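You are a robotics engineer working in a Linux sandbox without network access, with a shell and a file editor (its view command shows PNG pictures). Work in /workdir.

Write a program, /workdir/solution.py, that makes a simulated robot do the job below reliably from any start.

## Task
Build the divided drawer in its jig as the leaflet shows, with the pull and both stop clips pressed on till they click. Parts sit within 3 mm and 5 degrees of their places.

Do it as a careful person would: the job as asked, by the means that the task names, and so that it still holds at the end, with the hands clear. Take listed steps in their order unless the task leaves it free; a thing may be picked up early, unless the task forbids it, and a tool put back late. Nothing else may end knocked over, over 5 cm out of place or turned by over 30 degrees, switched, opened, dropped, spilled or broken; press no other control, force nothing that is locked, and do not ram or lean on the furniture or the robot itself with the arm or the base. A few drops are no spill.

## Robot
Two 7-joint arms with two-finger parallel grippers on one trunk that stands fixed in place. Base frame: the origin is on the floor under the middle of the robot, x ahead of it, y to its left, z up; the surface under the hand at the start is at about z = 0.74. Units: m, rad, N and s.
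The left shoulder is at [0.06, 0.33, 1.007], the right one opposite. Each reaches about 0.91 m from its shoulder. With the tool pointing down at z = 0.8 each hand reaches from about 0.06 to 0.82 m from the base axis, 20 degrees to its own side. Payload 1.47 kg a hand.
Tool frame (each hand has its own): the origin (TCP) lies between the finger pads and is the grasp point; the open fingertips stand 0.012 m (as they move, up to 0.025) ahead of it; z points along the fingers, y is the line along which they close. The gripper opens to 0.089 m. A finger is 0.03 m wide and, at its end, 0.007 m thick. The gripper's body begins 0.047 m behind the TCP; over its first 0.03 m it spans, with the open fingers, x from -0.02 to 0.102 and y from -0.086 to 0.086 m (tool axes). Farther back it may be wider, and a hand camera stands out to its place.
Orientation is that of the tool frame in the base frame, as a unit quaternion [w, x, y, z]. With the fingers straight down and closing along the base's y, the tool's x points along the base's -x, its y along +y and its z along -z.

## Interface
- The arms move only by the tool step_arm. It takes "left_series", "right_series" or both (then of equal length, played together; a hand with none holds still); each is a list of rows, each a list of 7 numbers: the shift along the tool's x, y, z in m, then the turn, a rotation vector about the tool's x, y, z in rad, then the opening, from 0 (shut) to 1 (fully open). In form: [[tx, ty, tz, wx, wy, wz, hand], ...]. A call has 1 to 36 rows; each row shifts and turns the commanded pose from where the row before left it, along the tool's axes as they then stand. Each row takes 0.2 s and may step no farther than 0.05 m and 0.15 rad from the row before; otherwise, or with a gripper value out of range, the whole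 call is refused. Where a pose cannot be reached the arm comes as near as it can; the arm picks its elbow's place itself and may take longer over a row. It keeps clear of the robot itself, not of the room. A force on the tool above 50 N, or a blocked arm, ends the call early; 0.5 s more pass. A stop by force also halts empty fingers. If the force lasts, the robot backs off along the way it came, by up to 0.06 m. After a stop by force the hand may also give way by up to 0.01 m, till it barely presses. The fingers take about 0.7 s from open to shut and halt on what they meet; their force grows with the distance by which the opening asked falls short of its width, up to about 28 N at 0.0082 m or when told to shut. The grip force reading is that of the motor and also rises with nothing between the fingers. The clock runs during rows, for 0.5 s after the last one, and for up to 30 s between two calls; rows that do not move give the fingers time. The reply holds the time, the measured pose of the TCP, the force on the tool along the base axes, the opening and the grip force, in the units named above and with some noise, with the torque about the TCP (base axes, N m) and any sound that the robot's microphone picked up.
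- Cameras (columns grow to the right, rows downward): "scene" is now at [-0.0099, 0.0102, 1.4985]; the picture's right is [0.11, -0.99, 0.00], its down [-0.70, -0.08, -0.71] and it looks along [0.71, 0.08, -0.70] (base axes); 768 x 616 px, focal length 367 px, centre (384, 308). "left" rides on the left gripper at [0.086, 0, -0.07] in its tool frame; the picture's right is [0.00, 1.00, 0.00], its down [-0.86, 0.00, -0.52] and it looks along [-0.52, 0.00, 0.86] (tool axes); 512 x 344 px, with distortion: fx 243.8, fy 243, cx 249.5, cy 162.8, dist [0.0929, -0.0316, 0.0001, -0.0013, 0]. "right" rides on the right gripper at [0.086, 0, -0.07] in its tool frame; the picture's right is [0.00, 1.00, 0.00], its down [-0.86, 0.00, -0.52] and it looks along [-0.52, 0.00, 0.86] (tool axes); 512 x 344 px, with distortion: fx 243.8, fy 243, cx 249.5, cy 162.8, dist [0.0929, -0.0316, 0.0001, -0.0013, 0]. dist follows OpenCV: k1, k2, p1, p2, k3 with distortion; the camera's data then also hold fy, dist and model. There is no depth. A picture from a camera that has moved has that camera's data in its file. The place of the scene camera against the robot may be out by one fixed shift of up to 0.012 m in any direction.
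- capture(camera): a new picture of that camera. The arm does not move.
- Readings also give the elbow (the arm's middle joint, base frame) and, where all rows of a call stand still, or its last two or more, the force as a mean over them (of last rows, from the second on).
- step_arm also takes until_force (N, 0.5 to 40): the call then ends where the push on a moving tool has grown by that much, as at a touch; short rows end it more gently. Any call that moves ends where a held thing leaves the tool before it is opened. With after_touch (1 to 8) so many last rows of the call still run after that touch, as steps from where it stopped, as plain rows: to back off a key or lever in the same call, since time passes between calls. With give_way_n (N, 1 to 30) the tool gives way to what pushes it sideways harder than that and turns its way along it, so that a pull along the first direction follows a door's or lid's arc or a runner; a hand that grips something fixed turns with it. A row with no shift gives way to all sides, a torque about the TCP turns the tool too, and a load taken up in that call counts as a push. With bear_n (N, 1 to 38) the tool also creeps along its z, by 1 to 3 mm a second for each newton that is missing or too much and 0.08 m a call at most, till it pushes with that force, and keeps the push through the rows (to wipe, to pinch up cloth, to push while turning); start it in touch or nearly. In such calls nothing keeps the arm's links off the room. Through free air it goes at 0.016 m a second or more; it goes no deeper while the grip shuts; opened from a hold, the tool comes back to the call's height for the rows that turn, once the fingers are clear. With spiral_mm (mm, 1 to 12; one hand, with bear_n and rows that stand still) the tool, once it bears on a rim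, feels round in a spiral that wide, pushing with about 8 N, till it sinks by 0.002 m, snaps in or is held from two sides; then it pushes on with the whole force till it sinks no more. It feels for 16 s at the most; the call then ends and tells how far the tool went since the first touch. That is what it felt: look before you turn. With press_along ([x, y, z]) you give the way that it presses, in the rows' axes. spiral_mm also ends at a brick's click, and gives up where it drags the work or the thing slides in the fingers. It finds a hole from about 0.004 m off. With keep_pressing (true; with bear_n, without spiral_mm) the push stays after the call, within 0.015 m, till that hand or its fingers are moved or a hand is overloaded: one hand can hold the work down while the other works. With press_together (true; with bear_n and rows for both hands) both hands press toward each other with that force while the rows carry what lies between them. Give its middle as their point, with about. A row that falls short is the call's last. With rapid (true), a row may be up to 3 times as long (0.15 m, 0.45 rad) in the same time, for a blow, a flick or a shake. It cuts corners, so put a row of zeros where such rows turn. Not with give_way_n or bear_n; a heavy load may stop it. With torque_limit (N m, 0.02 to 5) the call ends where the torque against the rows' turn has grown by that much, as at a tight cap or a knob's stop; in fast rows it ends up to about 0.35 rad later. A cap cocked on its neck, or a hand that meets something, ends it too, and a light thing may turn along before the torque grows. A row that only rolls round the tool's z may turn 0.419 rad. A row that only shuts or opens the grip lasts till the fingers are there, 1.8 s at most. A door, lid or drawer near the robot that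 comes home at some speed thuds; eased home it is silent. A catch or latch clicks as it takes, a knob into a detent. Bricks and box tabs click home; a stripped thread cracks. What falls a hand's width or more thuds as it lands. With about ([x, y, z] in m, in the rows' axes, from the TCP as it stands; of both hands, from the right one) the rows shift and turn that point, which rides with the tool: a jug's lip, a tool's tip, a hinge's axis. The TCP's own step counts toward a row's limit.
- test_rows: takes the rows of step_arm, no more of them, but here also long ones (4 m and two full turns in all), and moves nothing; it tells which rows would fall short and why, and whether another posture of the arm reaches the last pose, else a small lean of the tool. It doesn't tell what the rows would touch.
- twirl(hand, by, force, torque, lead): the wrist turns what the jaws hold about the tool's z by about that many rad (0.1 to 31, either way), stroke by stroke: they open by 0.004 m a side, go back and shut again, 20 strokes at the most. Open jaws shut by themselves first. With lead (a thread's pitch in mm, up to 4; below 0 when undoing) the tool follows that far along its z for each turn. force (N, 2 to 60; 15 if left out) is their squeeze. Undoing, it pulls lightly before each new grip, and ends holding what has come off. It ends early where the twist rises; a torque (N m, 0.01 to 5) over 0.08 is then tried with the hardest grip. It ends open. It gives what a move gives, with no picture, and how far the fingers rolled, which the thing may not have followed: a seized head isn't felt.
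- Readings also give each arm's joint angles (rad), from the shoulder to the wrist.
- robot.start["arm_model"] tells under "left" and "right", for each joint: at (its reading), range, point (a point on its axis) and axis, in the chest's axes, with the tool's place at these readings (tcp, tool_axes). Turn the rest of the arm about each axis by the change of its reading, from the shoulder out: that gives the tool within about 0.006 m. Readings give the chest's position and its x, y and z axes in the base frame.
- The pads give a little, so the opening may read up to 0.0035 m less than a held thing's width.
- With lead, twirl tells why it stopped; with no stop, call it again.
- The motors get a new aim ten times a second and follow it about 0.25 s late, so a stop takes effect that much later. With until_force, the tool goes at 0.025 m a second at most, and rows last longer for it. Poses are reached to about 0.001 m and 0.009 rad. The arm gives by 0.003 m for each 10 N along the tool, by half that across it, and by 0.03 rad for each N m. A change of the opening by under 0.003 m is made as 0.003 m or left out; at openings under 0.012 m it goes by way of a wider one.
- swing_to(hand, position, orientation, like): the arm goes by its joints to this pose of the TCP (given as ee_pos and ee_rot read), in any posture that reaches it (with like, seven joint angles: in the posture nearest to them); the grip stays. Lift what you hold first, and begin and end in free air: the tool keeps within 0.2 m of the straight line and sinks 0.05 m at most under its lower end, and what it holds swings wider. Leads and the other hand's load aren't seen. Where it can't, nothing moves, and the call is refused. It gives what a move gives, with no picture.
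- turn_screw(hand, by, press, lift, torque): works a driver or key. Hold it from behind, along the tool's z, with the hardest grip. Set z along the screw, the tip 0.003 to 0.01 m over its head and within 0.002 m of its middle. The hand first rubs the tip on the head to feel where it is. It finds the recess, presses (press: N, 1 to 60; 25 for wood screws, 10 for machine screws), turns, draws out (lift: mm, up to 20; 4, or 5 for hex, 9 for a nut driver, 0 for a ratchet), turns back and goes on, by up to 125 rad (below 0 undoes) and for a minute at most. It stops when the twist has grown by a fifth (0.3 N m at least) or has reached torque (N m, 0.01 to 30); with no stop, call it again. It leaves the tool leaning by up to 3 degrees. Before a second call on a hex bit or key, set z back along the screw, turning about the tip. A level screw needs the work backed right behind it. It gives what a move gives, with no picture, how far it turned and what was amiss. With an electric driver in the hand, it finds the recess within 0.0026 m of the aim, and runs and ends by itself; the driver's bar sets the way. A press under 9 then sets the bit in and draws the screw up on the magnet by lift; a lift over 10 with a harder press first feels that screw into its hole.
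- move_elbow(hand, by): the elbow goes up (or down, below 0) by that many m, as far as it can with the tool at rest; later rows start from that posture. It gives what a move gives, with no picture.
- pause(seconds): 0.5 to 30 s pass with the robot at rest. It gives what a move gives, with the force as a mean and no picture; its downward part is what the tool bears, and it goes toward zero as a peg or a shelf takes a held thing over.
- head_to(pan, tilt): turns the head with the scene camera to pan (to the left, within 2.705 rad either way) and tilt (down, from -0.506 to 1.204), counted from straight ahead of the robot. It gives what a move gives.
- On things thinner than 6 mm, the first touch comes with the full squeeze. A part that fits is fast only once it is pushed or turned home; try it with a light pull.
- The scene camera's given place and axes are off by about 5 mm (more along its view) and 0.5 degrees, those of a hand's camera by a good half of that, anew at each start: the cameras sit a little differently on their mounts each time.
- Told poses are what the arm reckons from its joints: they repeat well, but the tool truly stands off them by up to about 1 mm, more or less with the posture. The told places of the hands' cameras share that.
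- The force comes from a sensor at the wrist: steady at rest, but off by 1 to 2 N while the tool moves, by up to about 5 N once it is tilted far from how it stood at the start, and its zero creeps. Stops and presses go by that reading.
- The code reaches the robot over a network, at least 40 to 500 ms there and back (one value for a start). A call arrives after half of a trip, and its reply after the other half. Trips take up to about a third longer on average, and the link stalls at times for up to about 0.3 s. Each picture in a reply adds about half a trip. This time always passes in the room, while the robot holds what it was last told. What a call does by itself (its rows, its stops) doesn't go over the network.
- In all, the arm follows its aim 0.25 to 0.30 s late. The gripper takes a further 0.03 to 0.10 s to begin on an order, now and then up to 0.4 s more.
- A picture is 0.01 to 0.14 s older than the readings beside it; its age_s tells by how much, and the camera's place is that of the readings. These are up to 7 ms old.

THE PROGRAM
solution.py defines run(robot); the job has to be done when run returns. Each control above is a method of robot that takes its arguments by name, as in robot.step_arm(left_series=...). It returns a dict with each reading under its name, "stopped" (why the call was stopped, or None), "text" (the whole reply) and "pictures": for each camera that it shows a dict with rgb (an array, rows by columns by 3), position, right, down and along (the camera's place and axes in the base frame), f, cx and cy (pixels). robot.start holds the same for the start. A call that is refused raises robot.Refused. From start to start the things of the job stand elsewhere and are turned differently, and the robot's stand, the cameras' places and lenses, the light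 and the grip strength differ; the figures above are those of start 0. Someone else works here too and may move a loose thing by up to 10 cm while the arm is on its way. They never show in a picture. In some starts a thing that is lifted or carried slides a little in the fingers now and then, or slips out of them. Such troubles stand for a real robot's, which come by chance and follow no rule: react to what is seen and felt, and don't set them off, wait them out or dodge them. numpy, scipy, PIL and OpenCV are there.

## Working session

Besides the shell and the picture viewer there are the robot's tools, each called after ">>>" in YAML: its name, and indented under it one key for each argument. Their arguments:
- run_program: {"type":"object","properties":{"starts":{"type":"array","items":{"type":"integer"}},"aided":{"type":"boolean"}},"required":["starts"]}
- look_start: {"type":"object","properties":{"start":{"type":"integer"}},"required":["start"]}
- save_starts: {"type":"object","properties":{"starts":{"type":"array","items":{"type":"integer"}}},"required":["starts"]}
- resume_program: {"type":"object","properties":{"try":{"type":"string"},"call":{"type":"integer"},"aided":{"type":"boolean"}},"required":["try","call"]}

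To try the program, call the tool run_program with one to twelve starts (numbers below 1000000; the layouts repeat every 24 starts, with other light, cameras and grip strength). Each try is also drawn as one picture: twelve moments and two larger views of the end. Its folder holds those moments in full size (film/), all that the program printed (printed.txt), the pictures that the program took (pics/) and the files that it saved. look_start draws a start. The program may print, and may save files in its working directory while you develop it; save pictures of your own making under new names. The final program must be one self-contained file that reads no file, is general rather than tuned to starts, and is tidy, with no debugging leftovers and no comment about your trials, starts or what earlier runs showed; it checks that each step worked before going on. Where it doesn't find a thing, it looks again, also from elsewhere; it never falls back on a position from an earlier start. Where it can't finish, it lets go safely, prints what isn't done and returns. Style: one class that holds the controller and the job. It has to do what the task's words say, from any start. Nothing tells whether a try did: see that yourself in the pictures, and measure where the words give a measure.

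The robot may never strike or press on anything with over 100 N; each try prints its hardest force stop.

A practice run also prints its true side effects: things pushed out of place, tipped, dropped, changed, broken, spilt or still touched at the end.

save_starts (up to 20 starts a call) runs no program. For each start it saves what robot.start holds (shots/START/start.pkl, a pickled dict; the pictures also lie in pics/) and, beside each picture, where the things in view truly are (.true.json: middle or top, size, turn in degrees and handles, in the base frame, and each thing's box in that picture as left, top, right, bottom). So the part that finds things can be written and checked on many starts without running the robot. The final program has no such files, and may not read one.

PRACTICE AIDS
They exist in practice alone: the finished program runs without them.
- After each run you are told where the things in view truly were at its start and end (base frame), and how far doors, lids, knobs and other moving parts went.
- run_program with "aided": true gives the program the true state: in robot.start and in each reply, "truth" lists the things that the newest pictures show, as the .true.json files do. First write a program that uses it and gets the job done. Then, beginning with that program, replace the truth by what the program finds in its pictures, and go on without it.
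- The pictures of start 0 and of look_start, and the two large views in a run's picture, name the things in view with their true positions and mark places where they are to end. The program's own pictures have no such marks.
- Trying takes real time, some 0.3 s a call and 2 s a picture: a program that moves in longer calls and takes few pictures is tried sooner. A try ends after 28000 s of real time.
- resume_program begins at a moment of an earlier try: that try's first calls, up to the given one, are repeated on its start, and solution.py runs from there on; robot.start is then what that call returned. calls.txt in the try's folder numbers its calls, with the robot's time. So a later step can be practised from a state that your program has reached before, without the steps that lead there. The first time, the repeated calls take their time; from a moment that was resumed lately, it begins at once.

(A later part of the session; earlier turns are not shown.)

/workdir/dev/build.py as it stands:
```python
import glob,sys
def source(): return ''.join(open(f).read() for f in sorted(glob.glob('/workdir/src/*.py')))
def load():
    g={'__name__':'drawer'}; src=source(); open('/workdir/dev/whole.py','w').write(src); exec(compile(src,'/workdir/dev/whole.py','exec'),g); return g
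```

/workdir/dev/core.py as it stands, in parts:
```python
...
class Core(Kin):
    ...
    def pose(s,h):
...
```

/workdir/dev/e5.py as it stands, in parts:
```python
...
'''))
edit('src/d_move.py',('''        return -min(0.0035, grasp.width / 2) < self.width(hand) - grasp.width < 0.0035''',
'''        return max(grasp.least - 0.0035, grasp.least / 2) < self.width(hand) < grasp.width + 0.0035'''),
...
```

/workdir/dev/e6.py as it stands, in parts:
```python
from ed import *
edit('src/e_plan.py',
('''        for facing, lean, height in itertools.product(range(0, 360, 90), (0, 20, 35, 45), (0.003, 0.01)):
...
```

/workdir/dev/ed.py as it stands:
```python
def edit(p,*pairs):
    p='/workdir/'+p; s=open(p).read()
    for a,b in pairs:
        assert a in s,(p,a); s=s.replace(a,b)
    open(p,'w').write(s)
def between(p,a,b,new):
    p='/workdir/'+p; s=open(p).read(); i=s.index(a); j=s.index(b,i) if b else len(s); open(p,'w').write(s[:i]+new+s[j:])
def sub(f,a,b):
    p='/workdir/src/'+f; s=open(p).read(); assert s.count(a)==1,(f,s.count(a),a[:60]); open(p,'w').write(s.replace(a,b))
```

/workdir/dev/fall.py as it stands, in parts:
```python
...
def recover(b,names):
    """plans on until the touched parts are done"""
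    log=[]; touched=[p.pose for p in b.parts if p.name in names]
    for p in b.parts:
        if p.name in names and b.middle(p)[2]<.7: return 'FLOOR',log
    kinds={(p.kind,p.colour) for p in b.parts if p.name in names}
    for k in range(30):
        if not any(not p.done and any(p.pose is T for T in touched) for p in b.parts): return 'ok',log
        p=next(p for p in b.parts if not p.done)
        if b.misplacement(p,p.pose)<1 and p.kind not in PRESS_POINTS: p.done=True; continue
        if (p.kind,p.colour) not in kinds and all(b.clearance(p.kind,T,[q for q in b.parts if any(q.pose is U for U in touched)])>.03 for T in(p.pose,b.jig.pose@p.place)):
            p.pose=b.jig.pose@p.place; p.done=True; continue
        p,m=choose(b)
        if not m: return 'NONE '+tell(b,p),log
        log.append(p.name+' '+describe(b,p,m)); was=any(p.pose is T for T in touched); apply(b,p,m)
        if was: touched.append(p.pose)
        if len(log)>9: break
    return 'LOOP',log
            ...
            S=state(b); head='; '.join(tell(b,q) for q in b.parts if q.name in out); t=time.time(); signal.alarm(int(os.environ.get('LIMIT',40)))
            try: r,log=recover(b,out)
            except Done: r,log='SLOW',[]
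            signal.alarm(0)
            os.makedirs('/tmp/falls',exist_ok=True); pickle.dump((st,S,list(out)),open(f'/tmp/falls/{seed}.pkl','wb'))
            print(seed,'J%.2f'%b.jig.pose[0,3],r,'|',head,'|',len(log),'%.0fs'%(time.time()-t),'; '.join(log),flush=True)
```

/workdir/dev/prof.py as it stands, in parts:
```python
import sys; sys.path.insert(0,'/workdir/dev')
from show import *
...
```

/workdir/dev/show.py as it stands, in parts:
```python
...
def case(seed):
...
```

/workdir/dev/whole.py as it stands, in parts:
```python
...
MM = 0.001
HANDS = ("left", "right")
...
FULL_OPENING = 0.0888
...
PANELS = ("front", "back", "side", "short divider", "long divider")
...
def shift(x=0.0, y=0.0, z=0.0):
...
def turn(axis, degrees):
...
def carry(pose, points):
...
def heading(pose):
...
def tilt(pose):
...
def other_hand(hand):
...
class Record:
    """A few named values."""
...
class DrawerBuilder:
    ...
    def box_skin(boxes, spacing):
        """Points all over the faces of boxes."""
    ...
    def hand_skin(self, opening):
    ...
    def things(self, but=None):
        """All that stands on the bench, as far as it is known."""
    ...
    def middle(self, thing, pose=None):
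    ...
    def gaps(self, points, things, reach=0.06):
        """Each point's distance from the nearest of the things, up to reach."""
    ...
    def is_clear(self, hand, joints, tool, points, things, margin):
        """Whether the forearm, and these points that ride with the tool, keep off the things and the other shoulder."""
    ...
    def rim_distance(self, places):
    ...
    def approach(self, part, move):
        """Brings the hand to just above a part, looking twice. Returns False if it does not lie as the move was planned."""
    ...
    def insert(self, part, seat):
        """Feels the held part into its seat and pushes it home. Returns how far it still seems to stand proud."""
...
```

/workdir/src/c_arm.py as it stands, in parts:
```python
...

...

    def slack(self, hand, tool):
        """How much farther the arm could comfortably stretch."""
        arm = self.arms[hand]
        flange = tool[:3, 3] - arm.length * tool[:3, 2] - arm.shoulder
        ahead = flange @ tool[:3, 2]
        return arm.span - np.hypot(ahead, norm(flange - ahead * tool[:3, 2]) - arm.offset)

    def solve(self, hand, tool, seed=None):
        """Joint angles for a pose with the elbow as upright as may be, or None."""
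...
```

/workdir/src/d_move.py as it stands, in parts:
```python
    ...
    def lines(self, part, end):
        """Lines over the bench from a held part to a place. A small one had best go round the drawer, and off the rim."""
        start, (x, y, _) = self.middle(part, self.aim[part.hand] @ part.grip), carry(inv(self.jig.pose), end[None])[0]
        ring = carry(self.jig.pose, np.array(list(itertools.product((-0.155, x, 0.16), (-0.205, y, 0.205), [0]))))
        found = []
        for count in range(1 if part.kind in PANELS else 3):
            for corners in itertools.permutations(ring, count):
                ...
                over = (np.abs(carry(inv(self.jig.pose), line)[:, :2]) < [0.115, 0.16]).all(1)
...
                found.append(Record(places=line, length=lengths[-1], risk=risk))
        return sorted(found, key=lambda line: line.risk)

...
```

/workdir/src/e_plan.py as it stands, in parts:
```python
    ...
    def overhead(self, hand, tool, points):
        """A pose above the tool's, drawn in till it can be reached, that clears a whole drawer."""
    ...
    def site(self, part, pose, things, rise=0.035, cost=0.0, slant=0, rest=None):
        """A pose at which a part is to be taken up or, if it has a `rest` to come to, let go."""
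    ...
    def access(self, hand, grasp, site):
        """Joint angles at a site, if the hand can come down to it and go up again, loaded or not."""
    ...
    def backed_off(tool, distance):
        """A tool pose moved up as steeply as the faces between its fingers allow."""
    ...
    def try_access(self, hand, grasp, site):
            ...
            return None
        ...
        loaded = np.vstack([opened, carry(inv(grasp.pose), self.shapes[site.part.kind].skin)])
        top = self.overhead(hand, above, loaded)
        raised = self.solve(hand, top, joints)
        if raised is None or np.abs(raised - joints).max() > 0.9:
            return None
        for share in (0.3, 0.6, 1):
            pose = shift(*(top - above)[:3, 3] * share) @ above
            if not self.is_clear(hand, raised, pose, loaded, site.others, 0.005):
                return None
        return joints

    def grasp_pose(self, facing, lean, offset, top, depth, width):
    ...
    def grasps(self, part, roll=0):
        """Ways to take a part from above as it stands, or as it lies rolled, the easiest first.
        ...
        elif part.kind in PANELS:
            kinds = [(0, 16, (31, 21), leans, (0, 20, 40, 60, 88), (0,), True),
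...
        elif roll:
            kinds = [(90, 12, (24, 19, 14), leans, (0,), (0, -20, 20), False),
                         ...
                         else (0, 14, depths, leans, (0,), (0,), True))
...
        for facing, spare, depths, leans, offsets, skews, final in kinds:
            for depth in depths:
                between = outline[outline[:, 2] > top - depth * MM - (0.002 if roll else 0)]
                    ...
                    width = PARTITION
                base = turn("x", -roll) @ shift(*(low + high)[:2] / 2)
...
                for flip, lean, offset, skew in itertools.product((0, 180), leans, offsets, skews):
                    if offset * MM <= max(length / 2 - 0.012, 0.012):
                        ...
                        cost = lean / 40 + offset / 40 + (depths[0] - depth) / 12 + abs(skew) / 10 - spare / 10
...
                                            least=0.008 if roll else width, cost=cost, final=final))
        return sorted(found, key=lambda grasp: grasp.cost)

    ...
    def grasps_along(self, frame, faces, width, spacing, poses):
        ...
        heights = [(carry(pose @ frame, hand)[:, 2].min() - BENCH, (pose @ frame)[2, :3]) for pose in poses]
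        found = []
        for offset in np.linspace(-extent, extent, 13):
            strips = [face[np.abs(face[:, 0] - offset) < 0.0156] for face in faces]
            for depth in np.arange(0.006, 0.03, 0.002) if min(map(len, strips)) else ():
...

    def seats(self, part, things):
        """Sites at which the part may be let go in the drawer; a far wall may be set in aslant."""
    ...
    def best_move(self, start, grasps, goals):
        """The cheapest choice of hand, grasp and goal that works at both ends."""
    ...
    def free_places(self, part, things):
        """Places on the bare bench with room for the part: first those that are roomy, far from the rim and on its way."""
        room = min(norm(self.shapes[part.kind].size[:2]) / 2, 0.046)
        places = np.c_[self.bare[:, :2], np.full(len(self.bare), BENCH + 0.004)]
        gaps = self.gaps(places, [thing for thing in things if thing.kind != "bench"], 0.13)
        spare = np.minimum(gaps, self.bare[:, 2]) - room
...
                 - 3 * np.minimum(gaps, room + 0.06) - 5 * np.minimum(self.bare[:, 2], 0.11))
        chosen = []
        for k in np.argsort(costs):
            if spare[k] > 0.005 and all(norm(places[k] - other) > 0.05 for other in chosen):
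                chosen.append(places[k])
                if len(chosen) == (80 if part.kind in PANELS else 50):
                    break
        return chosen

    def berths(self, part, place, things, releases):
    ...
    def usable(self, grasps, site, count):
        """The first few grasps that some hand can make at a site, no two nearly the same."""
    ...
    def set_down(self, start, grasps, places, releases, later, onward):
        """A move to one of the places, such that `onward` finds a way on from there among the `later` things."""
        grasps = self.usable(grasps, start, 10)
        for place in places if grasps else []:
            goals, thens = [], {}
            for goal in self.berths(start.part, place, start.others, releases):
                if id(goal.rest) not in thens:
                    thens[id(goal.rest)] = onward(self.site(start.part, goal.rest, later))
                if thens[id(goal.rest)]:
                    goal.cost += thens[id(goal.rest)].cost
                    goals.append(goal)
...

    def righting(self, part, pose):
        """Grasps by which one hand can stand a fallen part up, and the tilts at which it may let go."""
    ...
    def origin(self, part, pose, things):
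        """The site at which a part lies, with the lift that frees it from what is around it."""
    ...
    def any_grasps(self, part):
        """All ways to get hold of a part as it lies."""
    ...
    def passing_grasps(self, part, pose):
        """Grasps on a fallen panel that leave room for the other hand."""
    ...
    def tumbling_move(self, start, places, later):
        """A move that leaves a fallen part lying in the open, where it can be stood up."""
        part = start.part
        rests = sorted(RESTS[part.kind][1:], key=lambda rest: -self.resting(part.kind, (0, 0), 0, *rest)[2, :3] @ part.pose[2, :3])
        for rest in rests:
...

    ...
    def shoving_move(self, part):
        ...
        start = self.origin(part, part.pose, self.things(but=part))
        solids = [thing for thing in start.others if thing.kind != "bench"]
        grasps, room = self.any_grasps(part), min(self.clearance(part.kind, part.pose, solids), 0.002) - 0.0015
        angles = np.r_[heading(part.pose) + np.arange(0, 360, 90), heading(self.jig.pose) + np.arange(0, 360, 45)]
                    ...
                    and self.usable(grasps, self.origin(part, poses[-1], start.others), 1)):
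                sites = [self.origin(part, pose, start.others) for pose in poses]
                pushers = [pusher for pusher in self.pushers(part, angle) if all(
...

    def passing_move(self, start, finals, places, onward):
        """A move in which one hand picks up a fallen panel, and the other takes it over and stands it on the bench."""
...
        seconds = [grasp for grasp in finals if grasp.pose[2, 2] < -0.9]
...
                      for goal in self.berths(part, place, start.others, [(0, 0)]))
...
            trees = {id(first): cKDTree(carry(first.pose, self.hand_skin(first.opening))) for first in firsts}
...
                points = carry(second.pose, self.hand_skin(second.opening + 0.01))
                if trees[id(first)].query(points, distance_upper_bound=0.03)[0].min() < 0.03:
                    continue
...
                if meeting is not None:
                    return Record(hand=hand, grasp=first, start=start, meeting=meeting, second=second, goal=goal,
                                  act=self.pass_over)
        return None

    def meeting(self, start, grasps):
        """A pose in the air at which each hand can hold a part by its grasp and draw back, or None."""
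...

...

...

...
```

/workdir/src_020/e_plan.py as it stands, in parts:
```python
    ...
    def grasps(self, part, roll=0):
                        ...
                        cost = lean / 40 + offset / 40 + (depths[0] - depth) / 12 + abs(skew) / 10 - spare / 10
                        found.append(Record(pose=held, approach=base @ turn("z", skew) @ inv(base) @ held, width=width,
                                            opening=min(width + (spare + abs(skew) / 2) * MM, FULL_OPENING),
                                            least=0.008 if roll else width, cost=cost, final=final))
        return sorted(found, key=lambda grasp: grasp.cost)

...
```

```bash
cd /workdir && cat >> dev/ed.py <<'E'
def sub(f,a,b):
    p='/workdir/src/'+f; s=open(p).read(); assert s.count(a)==1,(f,s.count(a),a[:60]); open(p,'w').write(s.replace(a,b))
E
cat > /tmp/e7.py <<'E'
import sys; sys.path.insert(0,'/workdir/dev')
from ed import *
between('src/e_plan.py','        part = start.part\n        firsts = self.usable(self.passing_grasps','    def meeting(','''        part, grasps = start.part, self.usable(self.passing_grasps(start.part, start.pose), start, 40)
        seconds = [grasp for grasp in finals if grasp.pose[2, 2] < -0.9]
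        for hand in sorted(HANDS, key=lambda hand: self.distance(self.middle(part), [hand])):
            taker = other_hand(hand)
            firsts = [grasp for grasp in grasps if self.access(hand, grasp, start) is not None]
            berths = (goal for place in places if firsts and self.distance(place, [taker]) < 0.7
                      for goal in self.berths(part, place, start.others, [(0, 0)]))
            goals = list(itertools.islice((goal for goal in berths if onward(self.site(part, goal.rest, start.others))), 24))
            trees = {id(first): cKDTree(carry(first.pose, self.hand_skin(first.opening))) for first in firsts}
            for first, second in sorted(itertools.product(firsts, seconds), key=lambda pair: pair[0].cost + pair[1].cost):
                points = carry(second.pose, self.hand_skin(second.opening + 0.01))
                if trees[id(first)].query(points, distance_upper_bound=0.03)[0].min() < 0.03:
                    continue
                goal = next((goal for goal in goals if self.access(taker, second, goal) is not None), None)
                meeting = goal and self.meeting(start, {hand: first, taker: second})
                if meeting is not None:
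                    return Record(hand=hand, grasp=first, start=start, meeting=meeting, second=second, goal=goal,
                                  act=self.pass_over)
        return None

''')
sub('c_arm.py','''    def slack(self, hand, tool):
''','''    def distance(self, places, hands=HANDS):
        """How far places on the bench lie from the nearest of the shoulders."""
        return np.min([norm((places - self.arms[hand].shoulder)[..., :2], axis=-1) for hand in hands], axis=0)

    def slack(self, hand, tool):
''')
sub('e_plan.py','''        reach = np.min([norm((places - arm.shoulder)[:, :2], axis=1) for arm in self.arms.values()], axis=0)
        costs = (norm(places - (self.jig.pose @ part.place)[:3, 3], axis=1) + 3 * np.maximum(reach - 0.6, 0)
''','''        costs = (norm(places - (self.jig.pose @ part.place)[:3, 3], axis=1) + 3 * np.maximum(self.distance(places) - 0.6, 0)
''')
sub('d_move.py','''                risk = lengths[-1] * np.mean(1 + 10 * over + 5 * (self.rim_distance(line) < 0.06)) + 0.02 * count
''','''                awkward = (self.rim_distance(line) < 0.06) | (self.distance(line) > 0.76)
                risk = lengths[-1] * np.mean(1 + 10 * over + 5 * awkward) + 0.02 * count
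''')
sub('e_plan.py','''(0, 6, (14,), leans, (0, 40), (0,), False)]''','''
                     (0, 7, (18, 12), leans, (0, 40, 80), (0, -15, 15, -30, 30, -45, 45, -60, 60), False)]''')
sub('e_plan.py','(0,), True), \n','(0,), True),\n')
sub('e_plan.py','''                        found.append(Record(pose=held, approach=base @ turn("z", skew) @ inv(base) @ held, width=width,
                                            opening=min(width + (spare + abs(skew) / 2) * MM, FULL_OPENING),
''','''                        found.append(Record(pose=held, approach=pivot @ turn(axis, skew) @ inv(pivot) @ held, width=width,
                                            opening=min(width + (spare + abs(skew) * gape) * MM, FULL_OPENING),
''')
sub('e_plan.py','''                base = turn("x", -roll) @ shift(*(low + high)[:2] / 2)
''','''                base = turn("x", -roll) @ shift(*(low + high)[:2] / 2)
                pivot = base @ shift(z=top - depth * MM / 2)
''')
sub('e_plan.py','''        found = []
        for facing, spare, depths, leans, offsets, skews, final in kinds:
''','''        found, (axis, gape) = [], ("x", 0.3) if part.kind in PANELS else ("z", 0.5)
        for facing, spare, depths, leans, offsets, skews, final in kinds:
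''')
E
python3 /tmp/e7.py; (LIMIT=100 python3 dev/prof.py 65 74 114 172 38 97 157  > /tmp/p0.txt 2>&1 &); LIMIT=100 python3 dev/prof.py 227 296 297 212 116 202 290 > /tmp/p1.txt 2>&1; sleep 30; cat /tmp/p0.txt /tmp/p1.txt
```

```text
65 ok meetings 1 pass:OK 4s | right side PASS right lean21 w61 off-38>22; right side L40o-33
74 ok meetings 1 pass:OK 3s | right side PASS right lean18 w61 off30>-42; right side L20
114 ok meetings 1 pass:OK 2s | right side PASS right lean23 w61 off74>-1; right side L40o-33; far long divider R20; near long divider L10; yellow bin R30
172 ok meetings 1 pass:OK 3s | right side PASS right lean14 w61 off-73>0; right side L0
38 SLOW meetings 0 set_:- 1s set_:- 12s pass:- 3s tumb:- 4s | 
97 ok meetings 0 set_:- 1s set_:- 6s pass:- 2s tumb:- 3s set_:- 1s set_:- 8s pass:- 2s tumb:- 4s shov:OK 7s set_:OK 1s | left side SHOVE right lean0 by [-40.  -0.]; left side L12o80skew>0w12@120,351 tilt42>0>0; left side L0
157 ok meetings 0 set_:OK 0s | back L31skew>30w16@-114,596; back L20s14
227 ok meetings 1 pass:OK 2s | near long divider PASS left lean22 w42 off-30>42; near long divider R10
296 LOOP meetings 0 pass:- 3s tumb:OK 1s pass:- 3s tumb:OK 1s pass:- 3s tumb:OK 1s pass:- 3s tumb:OK 1s pass:- 3s tumb:OK 1s pass:- 3s tumb:OK 1s pass:- 3s tumb:OK 1s pass:- 3s tumb:OK 1s pass:- 3s tumb:OK 1s pass:- 3s tumb:OK 1s | back L5o-20>5w70@-88,530 tilt99>99>90; back L0>0w68@-70,540 tilt90>90>90; back L0>0w68@-70,540 tilt90>90>90; back L0>0w68@-70,540 tilt90>90>90; back L0>0w68@-70,540 tilt90>90>90; back L0>0w68@-70,540 
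297 ok meetings 1 pass:OK 3s | right side PASS right lean56 w12 off92>0; right side L30o-59
212 ok meetings 11 pass:- 20s tumb:OK 3s pass:OK 16s | back L62o-150>60w68@177,550 tilt69>90>90; back PASS left lean0 w68 off30>-42; back R30s18
116 ok meetings 1 set_:- 3s set_:- 46s pass:- 11s tumb:OK 1s pass:OK 6s | left side L7>7w30@1,543 tilt33>33>90; left side PASS left lean0 w61 off-74>1; left side L0
202 ok meetings 1 set_:- 3s set_:- 53s pass:- 12s tumb:OK 1s pass:OK 2s | left side L0>0w28@155,433 tilt28>28>90; left side PASS left lean0 w61 off-30>42; left side R0
290 ok meetings 1 pass:OK 2s | right short divider PASS right lean51 w8 off-84>0; right short divider L10
```

```bash
cd /workdir && cat > dev/why2.py <<'E'
import sys; sys.path.insert(0,'/workdir/dev')
from show import *
from collections import Counter
def why(b,hand,grasp,site):
    tool=site.pose@(grasp.approach if site.rest is None else grasp.pose); above=b.backed_off(tool,site.rise)
    if min(b.slack(hand,tool),b.slack(hand,above))<0: return 'reach'
    opened,shut=b.hand_skin(grasp.opening),b.hand_skin(grasp.width)
    for t in site.things:
        if b.gaps(carry(tool,opened),[t],.002).min()<.0018: return 'open:'+t.name
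    for t in site.others:
        if b.gaps(carry(tool,shut),[t],.002).min()<.0012: return 'shut:'+t.name
    q=b.solve(hand,tool)
    if q is None: return 'ik'
    if not b.is_clear(hand,q,tool,opened,site.things,.0018): return 'arm'
    loaded=np.vstack([opened,carry(inv(grasp.pose),b.shapes[site.part.kind].skin)]); top=b.overhead(hand,above,loaded); r=b.solve(hand,top,q)
    if r is None or np.abs(r-q).max()>.9: return 'top'
    for sh in(.3,.6,1):
        if not b.is_clear(hand,r,shift(*(top-above)[:3,3]*sh)@above,loaded,site.others,.005): return 'lift'
    return 'OK'
if sys.argv[0].endswith('why2.py'):
  for s in sys.argv[1:]:
    b,names=case(s); p=next(p for p in b.parts if p.name in names and not p.done); things=b.things(but=p); site=b.origin(p,p.pose,things)
    for nm,G in(('grasps',b.grasps(p)),('right',b.righting(p,p.pose)[0]),('any',b.any_grasps(p))):
        for h in HANDS: print(s,nm,h,Counter(why(b,h,g,site) for g in G).most_common(7))
    G=b.grasps(p); U=b.usable(G,site,10); print([(round(tilt(p.pose@g.approach@turn('x',180))),round(g.pose[0,3]*1e3),round(g.opening*1e3),round(g.cost,1)) for g in U])
    P=b.free_places(p,things); B=b.berths(p,P[0],things,[(0,0)]); print(len(P),len(B),Counter(why(b,h,g,x) for g in U for x in B for h in HANDS))
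E
python3 dev/why2.py 202 38 296
```

```text
202 grasps left [('reach', 251), ('open:front', 136), ('lift', 125), ('open:bench', 112), ('open:back', 44), ('open:jig', 35), ('open:left side', 32)]
202 grasps right [('open:front', 146), ('lift', 139), ('open:back', 133), ('open:left side', 120), ('open:bench', 94), ('reach', 54), ('open:jig', 36)]
202 right left [('lift', 2250), ('open:front', 2081), ('reach', 1586), ('open:back', 762), ('open:jig', 304), ('open:bench', 116), ('open:bottom', 12)]
202 right right [('lift', 2312), ('open:front', 2136), ('open:back', 1541), ('reach', 465), ('open:jig', 464), ('open:bench', 176), ('open:bottom', 14)]
202 any left [('lift', 758), ('open:front', 711), ('reach', 587), ('open:back', 256), ('open:jig', 93), ('open:bench', 63), ('OK', 34)]
202 any right [('lift', 776), ('open:front', 728), ('open:back', 528), ('reach', 167), ('open:jig', 140), ('open:bench', 96), ('OK', 58)]
[]
80 2 Counter()
38 grasps left [('open:bench', 316), ('open:jig', 156), ('reach', 98), ('open:right side', 65), ('open:bottom', 51), ('open:front', 40), ('open:back', 16)]
38 grasps right [('open:bench', 214), ('reach', 158), ('open:jig', 154), ('open:right side', 81), ('open:bottom', 53), ('open:front', 40), ('open:back', 39)]
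38 right left [('open:jig', 3656), ('open:bottom', 776), ('open:bench', 697), ('reach', 210), ('open:front', 113), ('open:back', 101), ('open:right side', 78)]
38 right right [('open:jig', 3303), ('open:bottom', 737), ('reach', 673), ('open:bench', 630), ('open:front', 113), ('open:back', 100), ('open:right side', 78)]
38 any left [('open:jig', 1245), ('open:bench', 257), ('open:bottom', 252), ('reach', 88), ('open:front', 39), ('open:back', 36), ('open:right side', 21)]
38 any right [('open:jig', 1163), ('open:bottom', 242), ('open:bench', 235), ('reach', 204), ('open:front', 39), ('open:back', 35), ('open:right side', 21)]
[]
80 2 Counter()
296 grasps left [('reach', 365), ('open:bench', 313), ('open:back', 48), ('open:jig', 24), ('open:bottom', 18)]
296 grasps right [('reach', 516), ('open:bench', 173), ('open:back', 41), ('open:jig', 24), ('open:bottom', 14)]
296 right left []
296 right right []
296 any left [('reach', 992), ('OK', 899), ('open:left short divider', 189), ('open:back', 101), ('shut:left short divider', 94), ('top', 63), ('ik', 62)]
296 any right [('reach', 2490)]
[]
80 2 Counter()
```

```bash
cd /workdir && cat > /tmp/t.py <<'E'
import sys; sys.path.insert(0,'/workdir/dev')
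from why2 import *
b,names=case(202); p=next(p for p in b.parts if p.name in names and not p.done); things=b.things(but=p); site=b.origin(p,p.pose,things); print(site.rise)
G=[g for g in b.righting(p,p.pose)[0][:400] if why(b,'left',g,site)=='lift'][:2]
for g in G:
    tool=p.pose@g.approach; above=b.backed_off(tool,site.rise); loaded=np.vstack([b.hand_skin(g.opening),carry(inv(g.pose),b.shapes[p.kind].skin)]); top=b.overhead('left',above,loaded)
    print((above-tool)[:3,3]*1e3,(top-above)[:3,3]*1e3)
    for sh in(.3,.6,1): print([(t.name,round(b.gaps(carry(shift(*(top-above)[:3,3]*sh)@above,loaded),[t],.006).min()*1e3,1)) for t in things if b.gaps(carry(shift(*(top-above)[:3,3]*sh)@above,loaded),[t],.006).min()<.006])
E
python3 /tmp/t.py
```

```text
0.035
[ 0. 16. 31.] [ 0.  0. 74.]
[('back', np.float64(2.6)), ('front', np.float64(0.7))]
[]
[]
[ 0. 16. 31.] [ 0.  0. 74.]
[('back', np.float64(2.6)), ('front', np.float64(0.7))]
[]
[]
```

```bash
cd /workdir && cat > /tmp/e8.py <<'E'
import sys; sys.path.insert(0,'/workdir/dev')
from ed import *
sub('e_plan.py','''        top = self.overhead(hand, above, loaded)
        raised = self.solve(hand, top, joints)
        if raised is None or np.abs(raised - joints).max() > 0.9:
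            return None
        for share in (0.3, 0.6, 1):
            pose = shift(*(top - above)[:3, 3] * share) @ above
            if not self.is_clear(hand, raised, pose, loaded, site.others, 0.005):
                return None
        return joints
''','''        lifted = shift(z=site.rise) @ tool
        top = self.overhead(hand, lifted, loaded)
        raised = self.solve(hand, top, joints)
        if raised is None or np.abs(raised - joints).max() > 0.9:
            return None
        way = [(shift(*(top - lifted)[:3, 3] * share) @ lifted, loaded, 0.005) for share in (0.3, 0.6, 1)]
        clear = all(self.is_clear(hand, raised, pose, points, site.others, margin)
                    for pose, points, margin in way + [(above, opened, 0.0018)])
        return joints if clear else None
''')
sub('e_plan.py','''        for k in np.argsort(costs):
            if spare[k] > 0.005 and all(norm(places[k] - other) > 0.05 for other in chosen):
                chosen.append(places[k])
                if len(chosen) == (80 if part.kind in PANELS else 50):
                    break
        return chosen
''','''        for k in np.argsort(costs):
            if free[k]:
                chosen.append(places[k])
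                free &= norm(places - places[k], axis=1) > 0.05
        return chosen
''')
sub('e_plan.py','''        spare = np.minimum(gaps, self.bare[:, 2]) - room
''','''        free = (np.minimum(gaps, self.bare[:, 2]) > room + 0.005) & (self.distance(places) < 0.72)
''')
sub('e_plan.py','''            for goal in self.berths(start.part, place, start.others, releases):
                if id(goal.rest) not in thens:
''','''            for goal in self.berths(start.part, place, start.others, releases):
                if all(self.access(hand, grasp, goal) is None for hand, grasp in takes):
                    continue
                if id(goal.rest) not in thens:
''')
sub('e_plan.py','''        grasps = self.usable(grasps, start, 10)
        for place in places if grasps else []:
''','''        grasps = self.usable(grasps, start, 10)
        takes = [(hand, grasp) for hand in HANDS for grasp in grasps if self.access(hand, grasp, start) is not None]
        for place in (place for place in places if takes and self.distance(place, {hand for hand, _ in takes}) < 0.78):
''')
between('src/e_plan.py','        solids = [thing for thing in start.others if thing.kind != "bench"]\n        grasps, room','                sites = [self.origin(part, pose','''        solids, grasps = [thing for thing in start.others if thing.kind != "bench"], self.any_grasps(part)
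        grasps, skin = grasps[::len(grasps) // 400 + 1], carry(part.pose, self.box_skin(self.shapes[part.kind].cells, 0.005))

        def overlap(way):
            return np.sum(self.gaps(skin + way + [0, 0, 0.002], solids, MM) == 0)

        angles = np.r_[heading(part.pose) + np.arange(0, 360, 90), heading(self.jig.pose) + np.arange(0, 360, 45)]
        for distance, angle in itertools.product((0.04, 0.07, 0.11, 0.16), angles):
            way = turn("z", angle)[:3, 0] * distance
            poses = [shift(*way * share) @ part.pose for share in np.linspace(0.2, 1, 5)]
            if (self.rim_distance(self.middle(part, poses[-1])) > 0.04
                    and all(overlap(way * share) <= overlap(0) + 3 for share in np.linspace(0, 1, int(distance / 0.007)))
                    and self.usable(grasps, self.origin(part, poses[-1], start.others), 1)):
''')
E
python3 /tmp/e8.py; (LIMIT=150 python3 dev/prof.py 38 97 163 89 > /tmp/p0.txt 2>&1 &); LIMIT=150 python3 dev/prof.py 296 212 116 202 28 > /tmp/p1.txt 2>&1; sleep 10; cat /tmp/p0.txt /tmp/p1.txt
```

```text
38 ok meetings 0 set_:- 1s set_:- 11s pass:- 3s tumb:- 4s shov:OK 3s set_:- 1s set_:OK 10s | right short divider SHOVE right lean45 by [-40.  -0.]; right short divider R53o-97>30w8@120,-404 tilt46>0>0; right short divider R0
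97 ok meetings 0 set_:- 1s set_:- 6s pass:- 2s tumb:- 3s set_:- 1s set_:- 7s pass:- 2s tumb:- 4s shov:OK 6s set_:OK 1s | left side SHOVE right lean0 by [-40.  -0.]; left side L12o80skew>0w12@120,351 tilt42>0>0; left side L0
163 NONE  meetings 0 set_:- 2s tumb:- 2s shov:- 9s | 
89 NONE  meetings 0 tumb:- 1s shov:- 7s | 
296 LOOP meetings 0 pass:- 4s tumb:OK 1s pass:- 3s tumb:OK 1s pass:- 3s tumb:OK 1s pass:- 3s tumb:OK 0s pass:- 3s tumb:OK 0s pass:- 3s tumb:OK 0s pass:- 3s tumb:OK 0s pass:- 3s tumb:OK 0s pass:- 3s tumb:OK 0s pass:- 3s tumb:OK 0s | back L5o-20>5w70@-88,530 tilt99>99>90; back L0>0w68@-70,540 tilt90>90>90; back L0>0w68@-70,540 tilt90>90>90; back L0>0w68@-70,540 tilt90>90>90; back L0>0w68@-70,540 tilt90>90>90; back L0>0w68@-70,540 
212 ok meetings 11 pass:- 20s tumb:OK 2s pass:OK 15s | back L62o-150>60w68@177,550 tilt69>90>90; back PASS left lean0 w68 off30>-42; back R30s18
116 ok meetings 0 set_:OK 1s | left side L-33>0w12@0,550 tilt33>0>0; left side L0
202 ok meetings 0 set_:OK 0s | left side L-28>0w12@160,210 tilt28>0>0; left side L0
28 NONE  meetings 0 set_:- 2s tumb:- 9s shov:- 1s | 
```

```bash
cd /workdir && cat > /tmp/t.py <<'E'
import sys; sys.path.insert(0,'/workdir/dev')
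from why2 import *
b,names=case(296); p=b.parts[0]; things=b.things(but=p); seats=b.seats(p,things); finals=[g for g in b.grasps(p) if g.final]
print(b.jig.pose[:3,3]*1e3,[(h,round(tilt(g.pose@turn('x',180))),round(g.pose[0,3]*1e3),s.slant) for h in HANDS for g in finals for s in seats if b.access(h,g,s) is not None][:12])
seconds=[g for g in finals if g.pose[2,2]<-.9]; n=0
for pl in b.free_places(p,things):
    for x in b.berths(p,pl,things,[(0,0)]):
        m=b.best_move(b.site(p,x.rest,things),finals,seats)
        if m: n+=1; print((pl-b.jig.pose[:3,3])[:2]*1e3,round(heading(x.rest)),m.hand[0],round(b.distance(pl,['right']),2),sum(b.access('right',g,x) is not None for g in seconds),end='; ') if b.distance(pl,['right'])<.8 else 0
print(n)
E
python3 /tmp/t.py
```

```text
[710.  80. 740.] [('left', 0, 0, 16), ('left', 0, 0, 18), ('left', 0, 0, 16), ('left', 0, 0, 18), ('left', 10, 2, 14), ('left', 10, 2, 16), ('left', 10, 2, 18), ('left', 0, -20, 18), ('left', 0, 20, 14), ('left', 0, 20, 16), ('left', 0, 20, 18), ('left', 20, 3, 12)]
34
```

```bash
cd /workdir && sed -i 's|size\[:2\]) / 2, 0.046)|size[:2]) / 2, 0.038)|' src/e_plan.py && LIMIT=60 python3 dev/prof.py 296 && sed -i 's/    log=\[\]; touched=\[p.pose for p in b.parts if p.name in names\]/    log=[]; touched=[p.pose for p in b.parts if p.name==names[0]]+[p.pose for p in b.parts if p.name in names and p.kind in PANELS]/; s/r,log=recover(b,out)/r,log=recover(b,[p.name]+list(out))/; s/pickle.dump((st,S,list(out))/pickle.dump((st,S,[p.name]+list(out))/; s/if len(log)>9/if len(log)>12/' dev/fall.py
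cat > /tmp/both.sh <<'E'
cd /workdir
python3 dev/fall.py plan $(seq 0 2 22) > /tmp/n0.txt 2>&1 &
python3 dev/fall.py plan $(seq 1 2 23) > /tmp/n1.txt 2>&1; wait
LIMIT=90 python3 dev/fall.py $1 $2 > /tmp/f0.txt 2>&1 &
LIMIT=90 python3 dev/fall.py $2 $3 > /tmp/f1.txt 2>&1; wait
E
sh /tmp/both.sh 300 550 800
```

```text
296 ok meetings 1 pass:OK 3s | back PASS left lean13 w68 off35>-41; back L30s10
Still running in the background as job /tmp/bash_jobs.1000/11ac8daf8eda (pid 13749).
```

```bash
cd /workdir; pgrep -af fall.py; grep -hE 'NONE|WAY|SHOVE|Error' /tmp/n0.txt /tmp/n1.txt | cut -c1-150; cat /tmp/f0.txt /tmp/f1.txt | wc -l; cat /tmp/f0.txt /tmp/f1.txt | grep -v ' ok |' | sed 's/NONE [^|]*|/NONE |/; s/  */ /g' | cut -c1-210
```

```text
500
344 J0.71 NONE | left side@[ -1. -194. 27.] r-40 p-0 y180 | 0 45s 
389 J0.66 NONE | left side@[ 5. -193. 26.] r134 p-0 y180 | 0 31s 
471 J0.71 NONE | left short divider@[ 0. 186. 17.] r132 p0 y0 | 0 19s 
493 J0.71 NONE | right clip@[ 153. -122. 10.] r-119 p-0 y106 | 0 4s 
503 J0.61 NONE | right short divider@[ -4. -176. 17.] r-47 p-0 y0 | 0 18s 
523 J0.71 SLOW | back@[ 9. 303. 49.] r53 p-0 y-180 | 0 90s 
543 J0.71 FLOOR | left clip@[-343. -48. -730.] r118 p0 y-92 | 0 0s 
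595 J0.71 NONE | left clip@[ 54. 106. 29.] r-180 p90 y98 | 0 2s 
611 J0.71 NONE | left clip@[206. 113. 10.] r-119 p-0 y51 | 0 5s 
683 J0.71 NONE | left clip@[185. 144. 10.] r-119 p-0 y119 | 0 8s 
```

```bash
cd /workdir && ls && ls src dev runs | head -120 && wc -l src/*.py && cat dev/final.sh dev/loader.sh
```

```text
dev
pics
runs
shots
solution.py
src
src_016
src_019
src_020
start0
dev:
__pycache__
a.png
agg.py
agg2.py
aided.py
allplan.sh
b.png
body.py
build.py
c.png
cal005.npy
calls.py
cases.py
col.pkl
col.py
core.py
d.png
data.py
drop.py
e1.py
e2.py
e3.py
e4.py
e5.py
e6.py
ed.py
edges.py
fall.py
final.sh
fing.py
grid.py
harness.py
kin.py
l.txt
leaf.json
leafs.py
lg.py
lg.sh
lib0.py
loader.sh
m.py
m0.png
m1.png
mont.py
mounts.pkl
o1.txt
o2.txt
p1.txt
p2.txt
pl.py
plan_test.py
prof.py
r.py
show.py
survey_run.py
t.py
t2.py
t20.py
t21.py
t22.py
t23.py
t24.py
t25.py
t26.py
t27.py
t28.py
t29.py
t3.py
t30.py
t4.py
t5.py
t6.py
t7.py
t8.py
t9.py
truth.py
vis0.py
watch.py
whole.py
why.py
why2.py
whyf.py

runs:
002_start1
004_start1
005_start1
006_start1
007_start13
008_start13
009_start1
010_start1
011_start10
011_start20
011_start3
011_start6
012_start1
012_start9
013_start10
014_start10
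015_start13
015_start18
015_start3
015_start9
016_start11
016_start13
016_start19
016_start2
016_start20
016_start21
016_start4
016_start8
017_start13
017_start20
017_start9
018_start13
018_start20
018_start9
019_start0
   172 src/a0_head.py
    48 src/a1_init.py
   105 src/b_shape.py
    65 src/c_arm.py
   198 src/d_move.py
   392 src/e_plan.py
   109 src/f_view.py
   157 src/g_fit.py
   116 src/h_survey.py
   317 src/i_find.py
   225 src/m_job.py
   141 src/n_job.py
  2045 total
cd /workdir && python3 -c "
import sys; sys.path.insert(0,'dev')
import build; build.load(); open('solution.py','w').write(build.source())" && wc solution.py
printf 'import sys; sys.path.insert(0,"/workdir/dev")\nfrom %s import run\n' "${1:-watch}" > /workdir/solution.py
```

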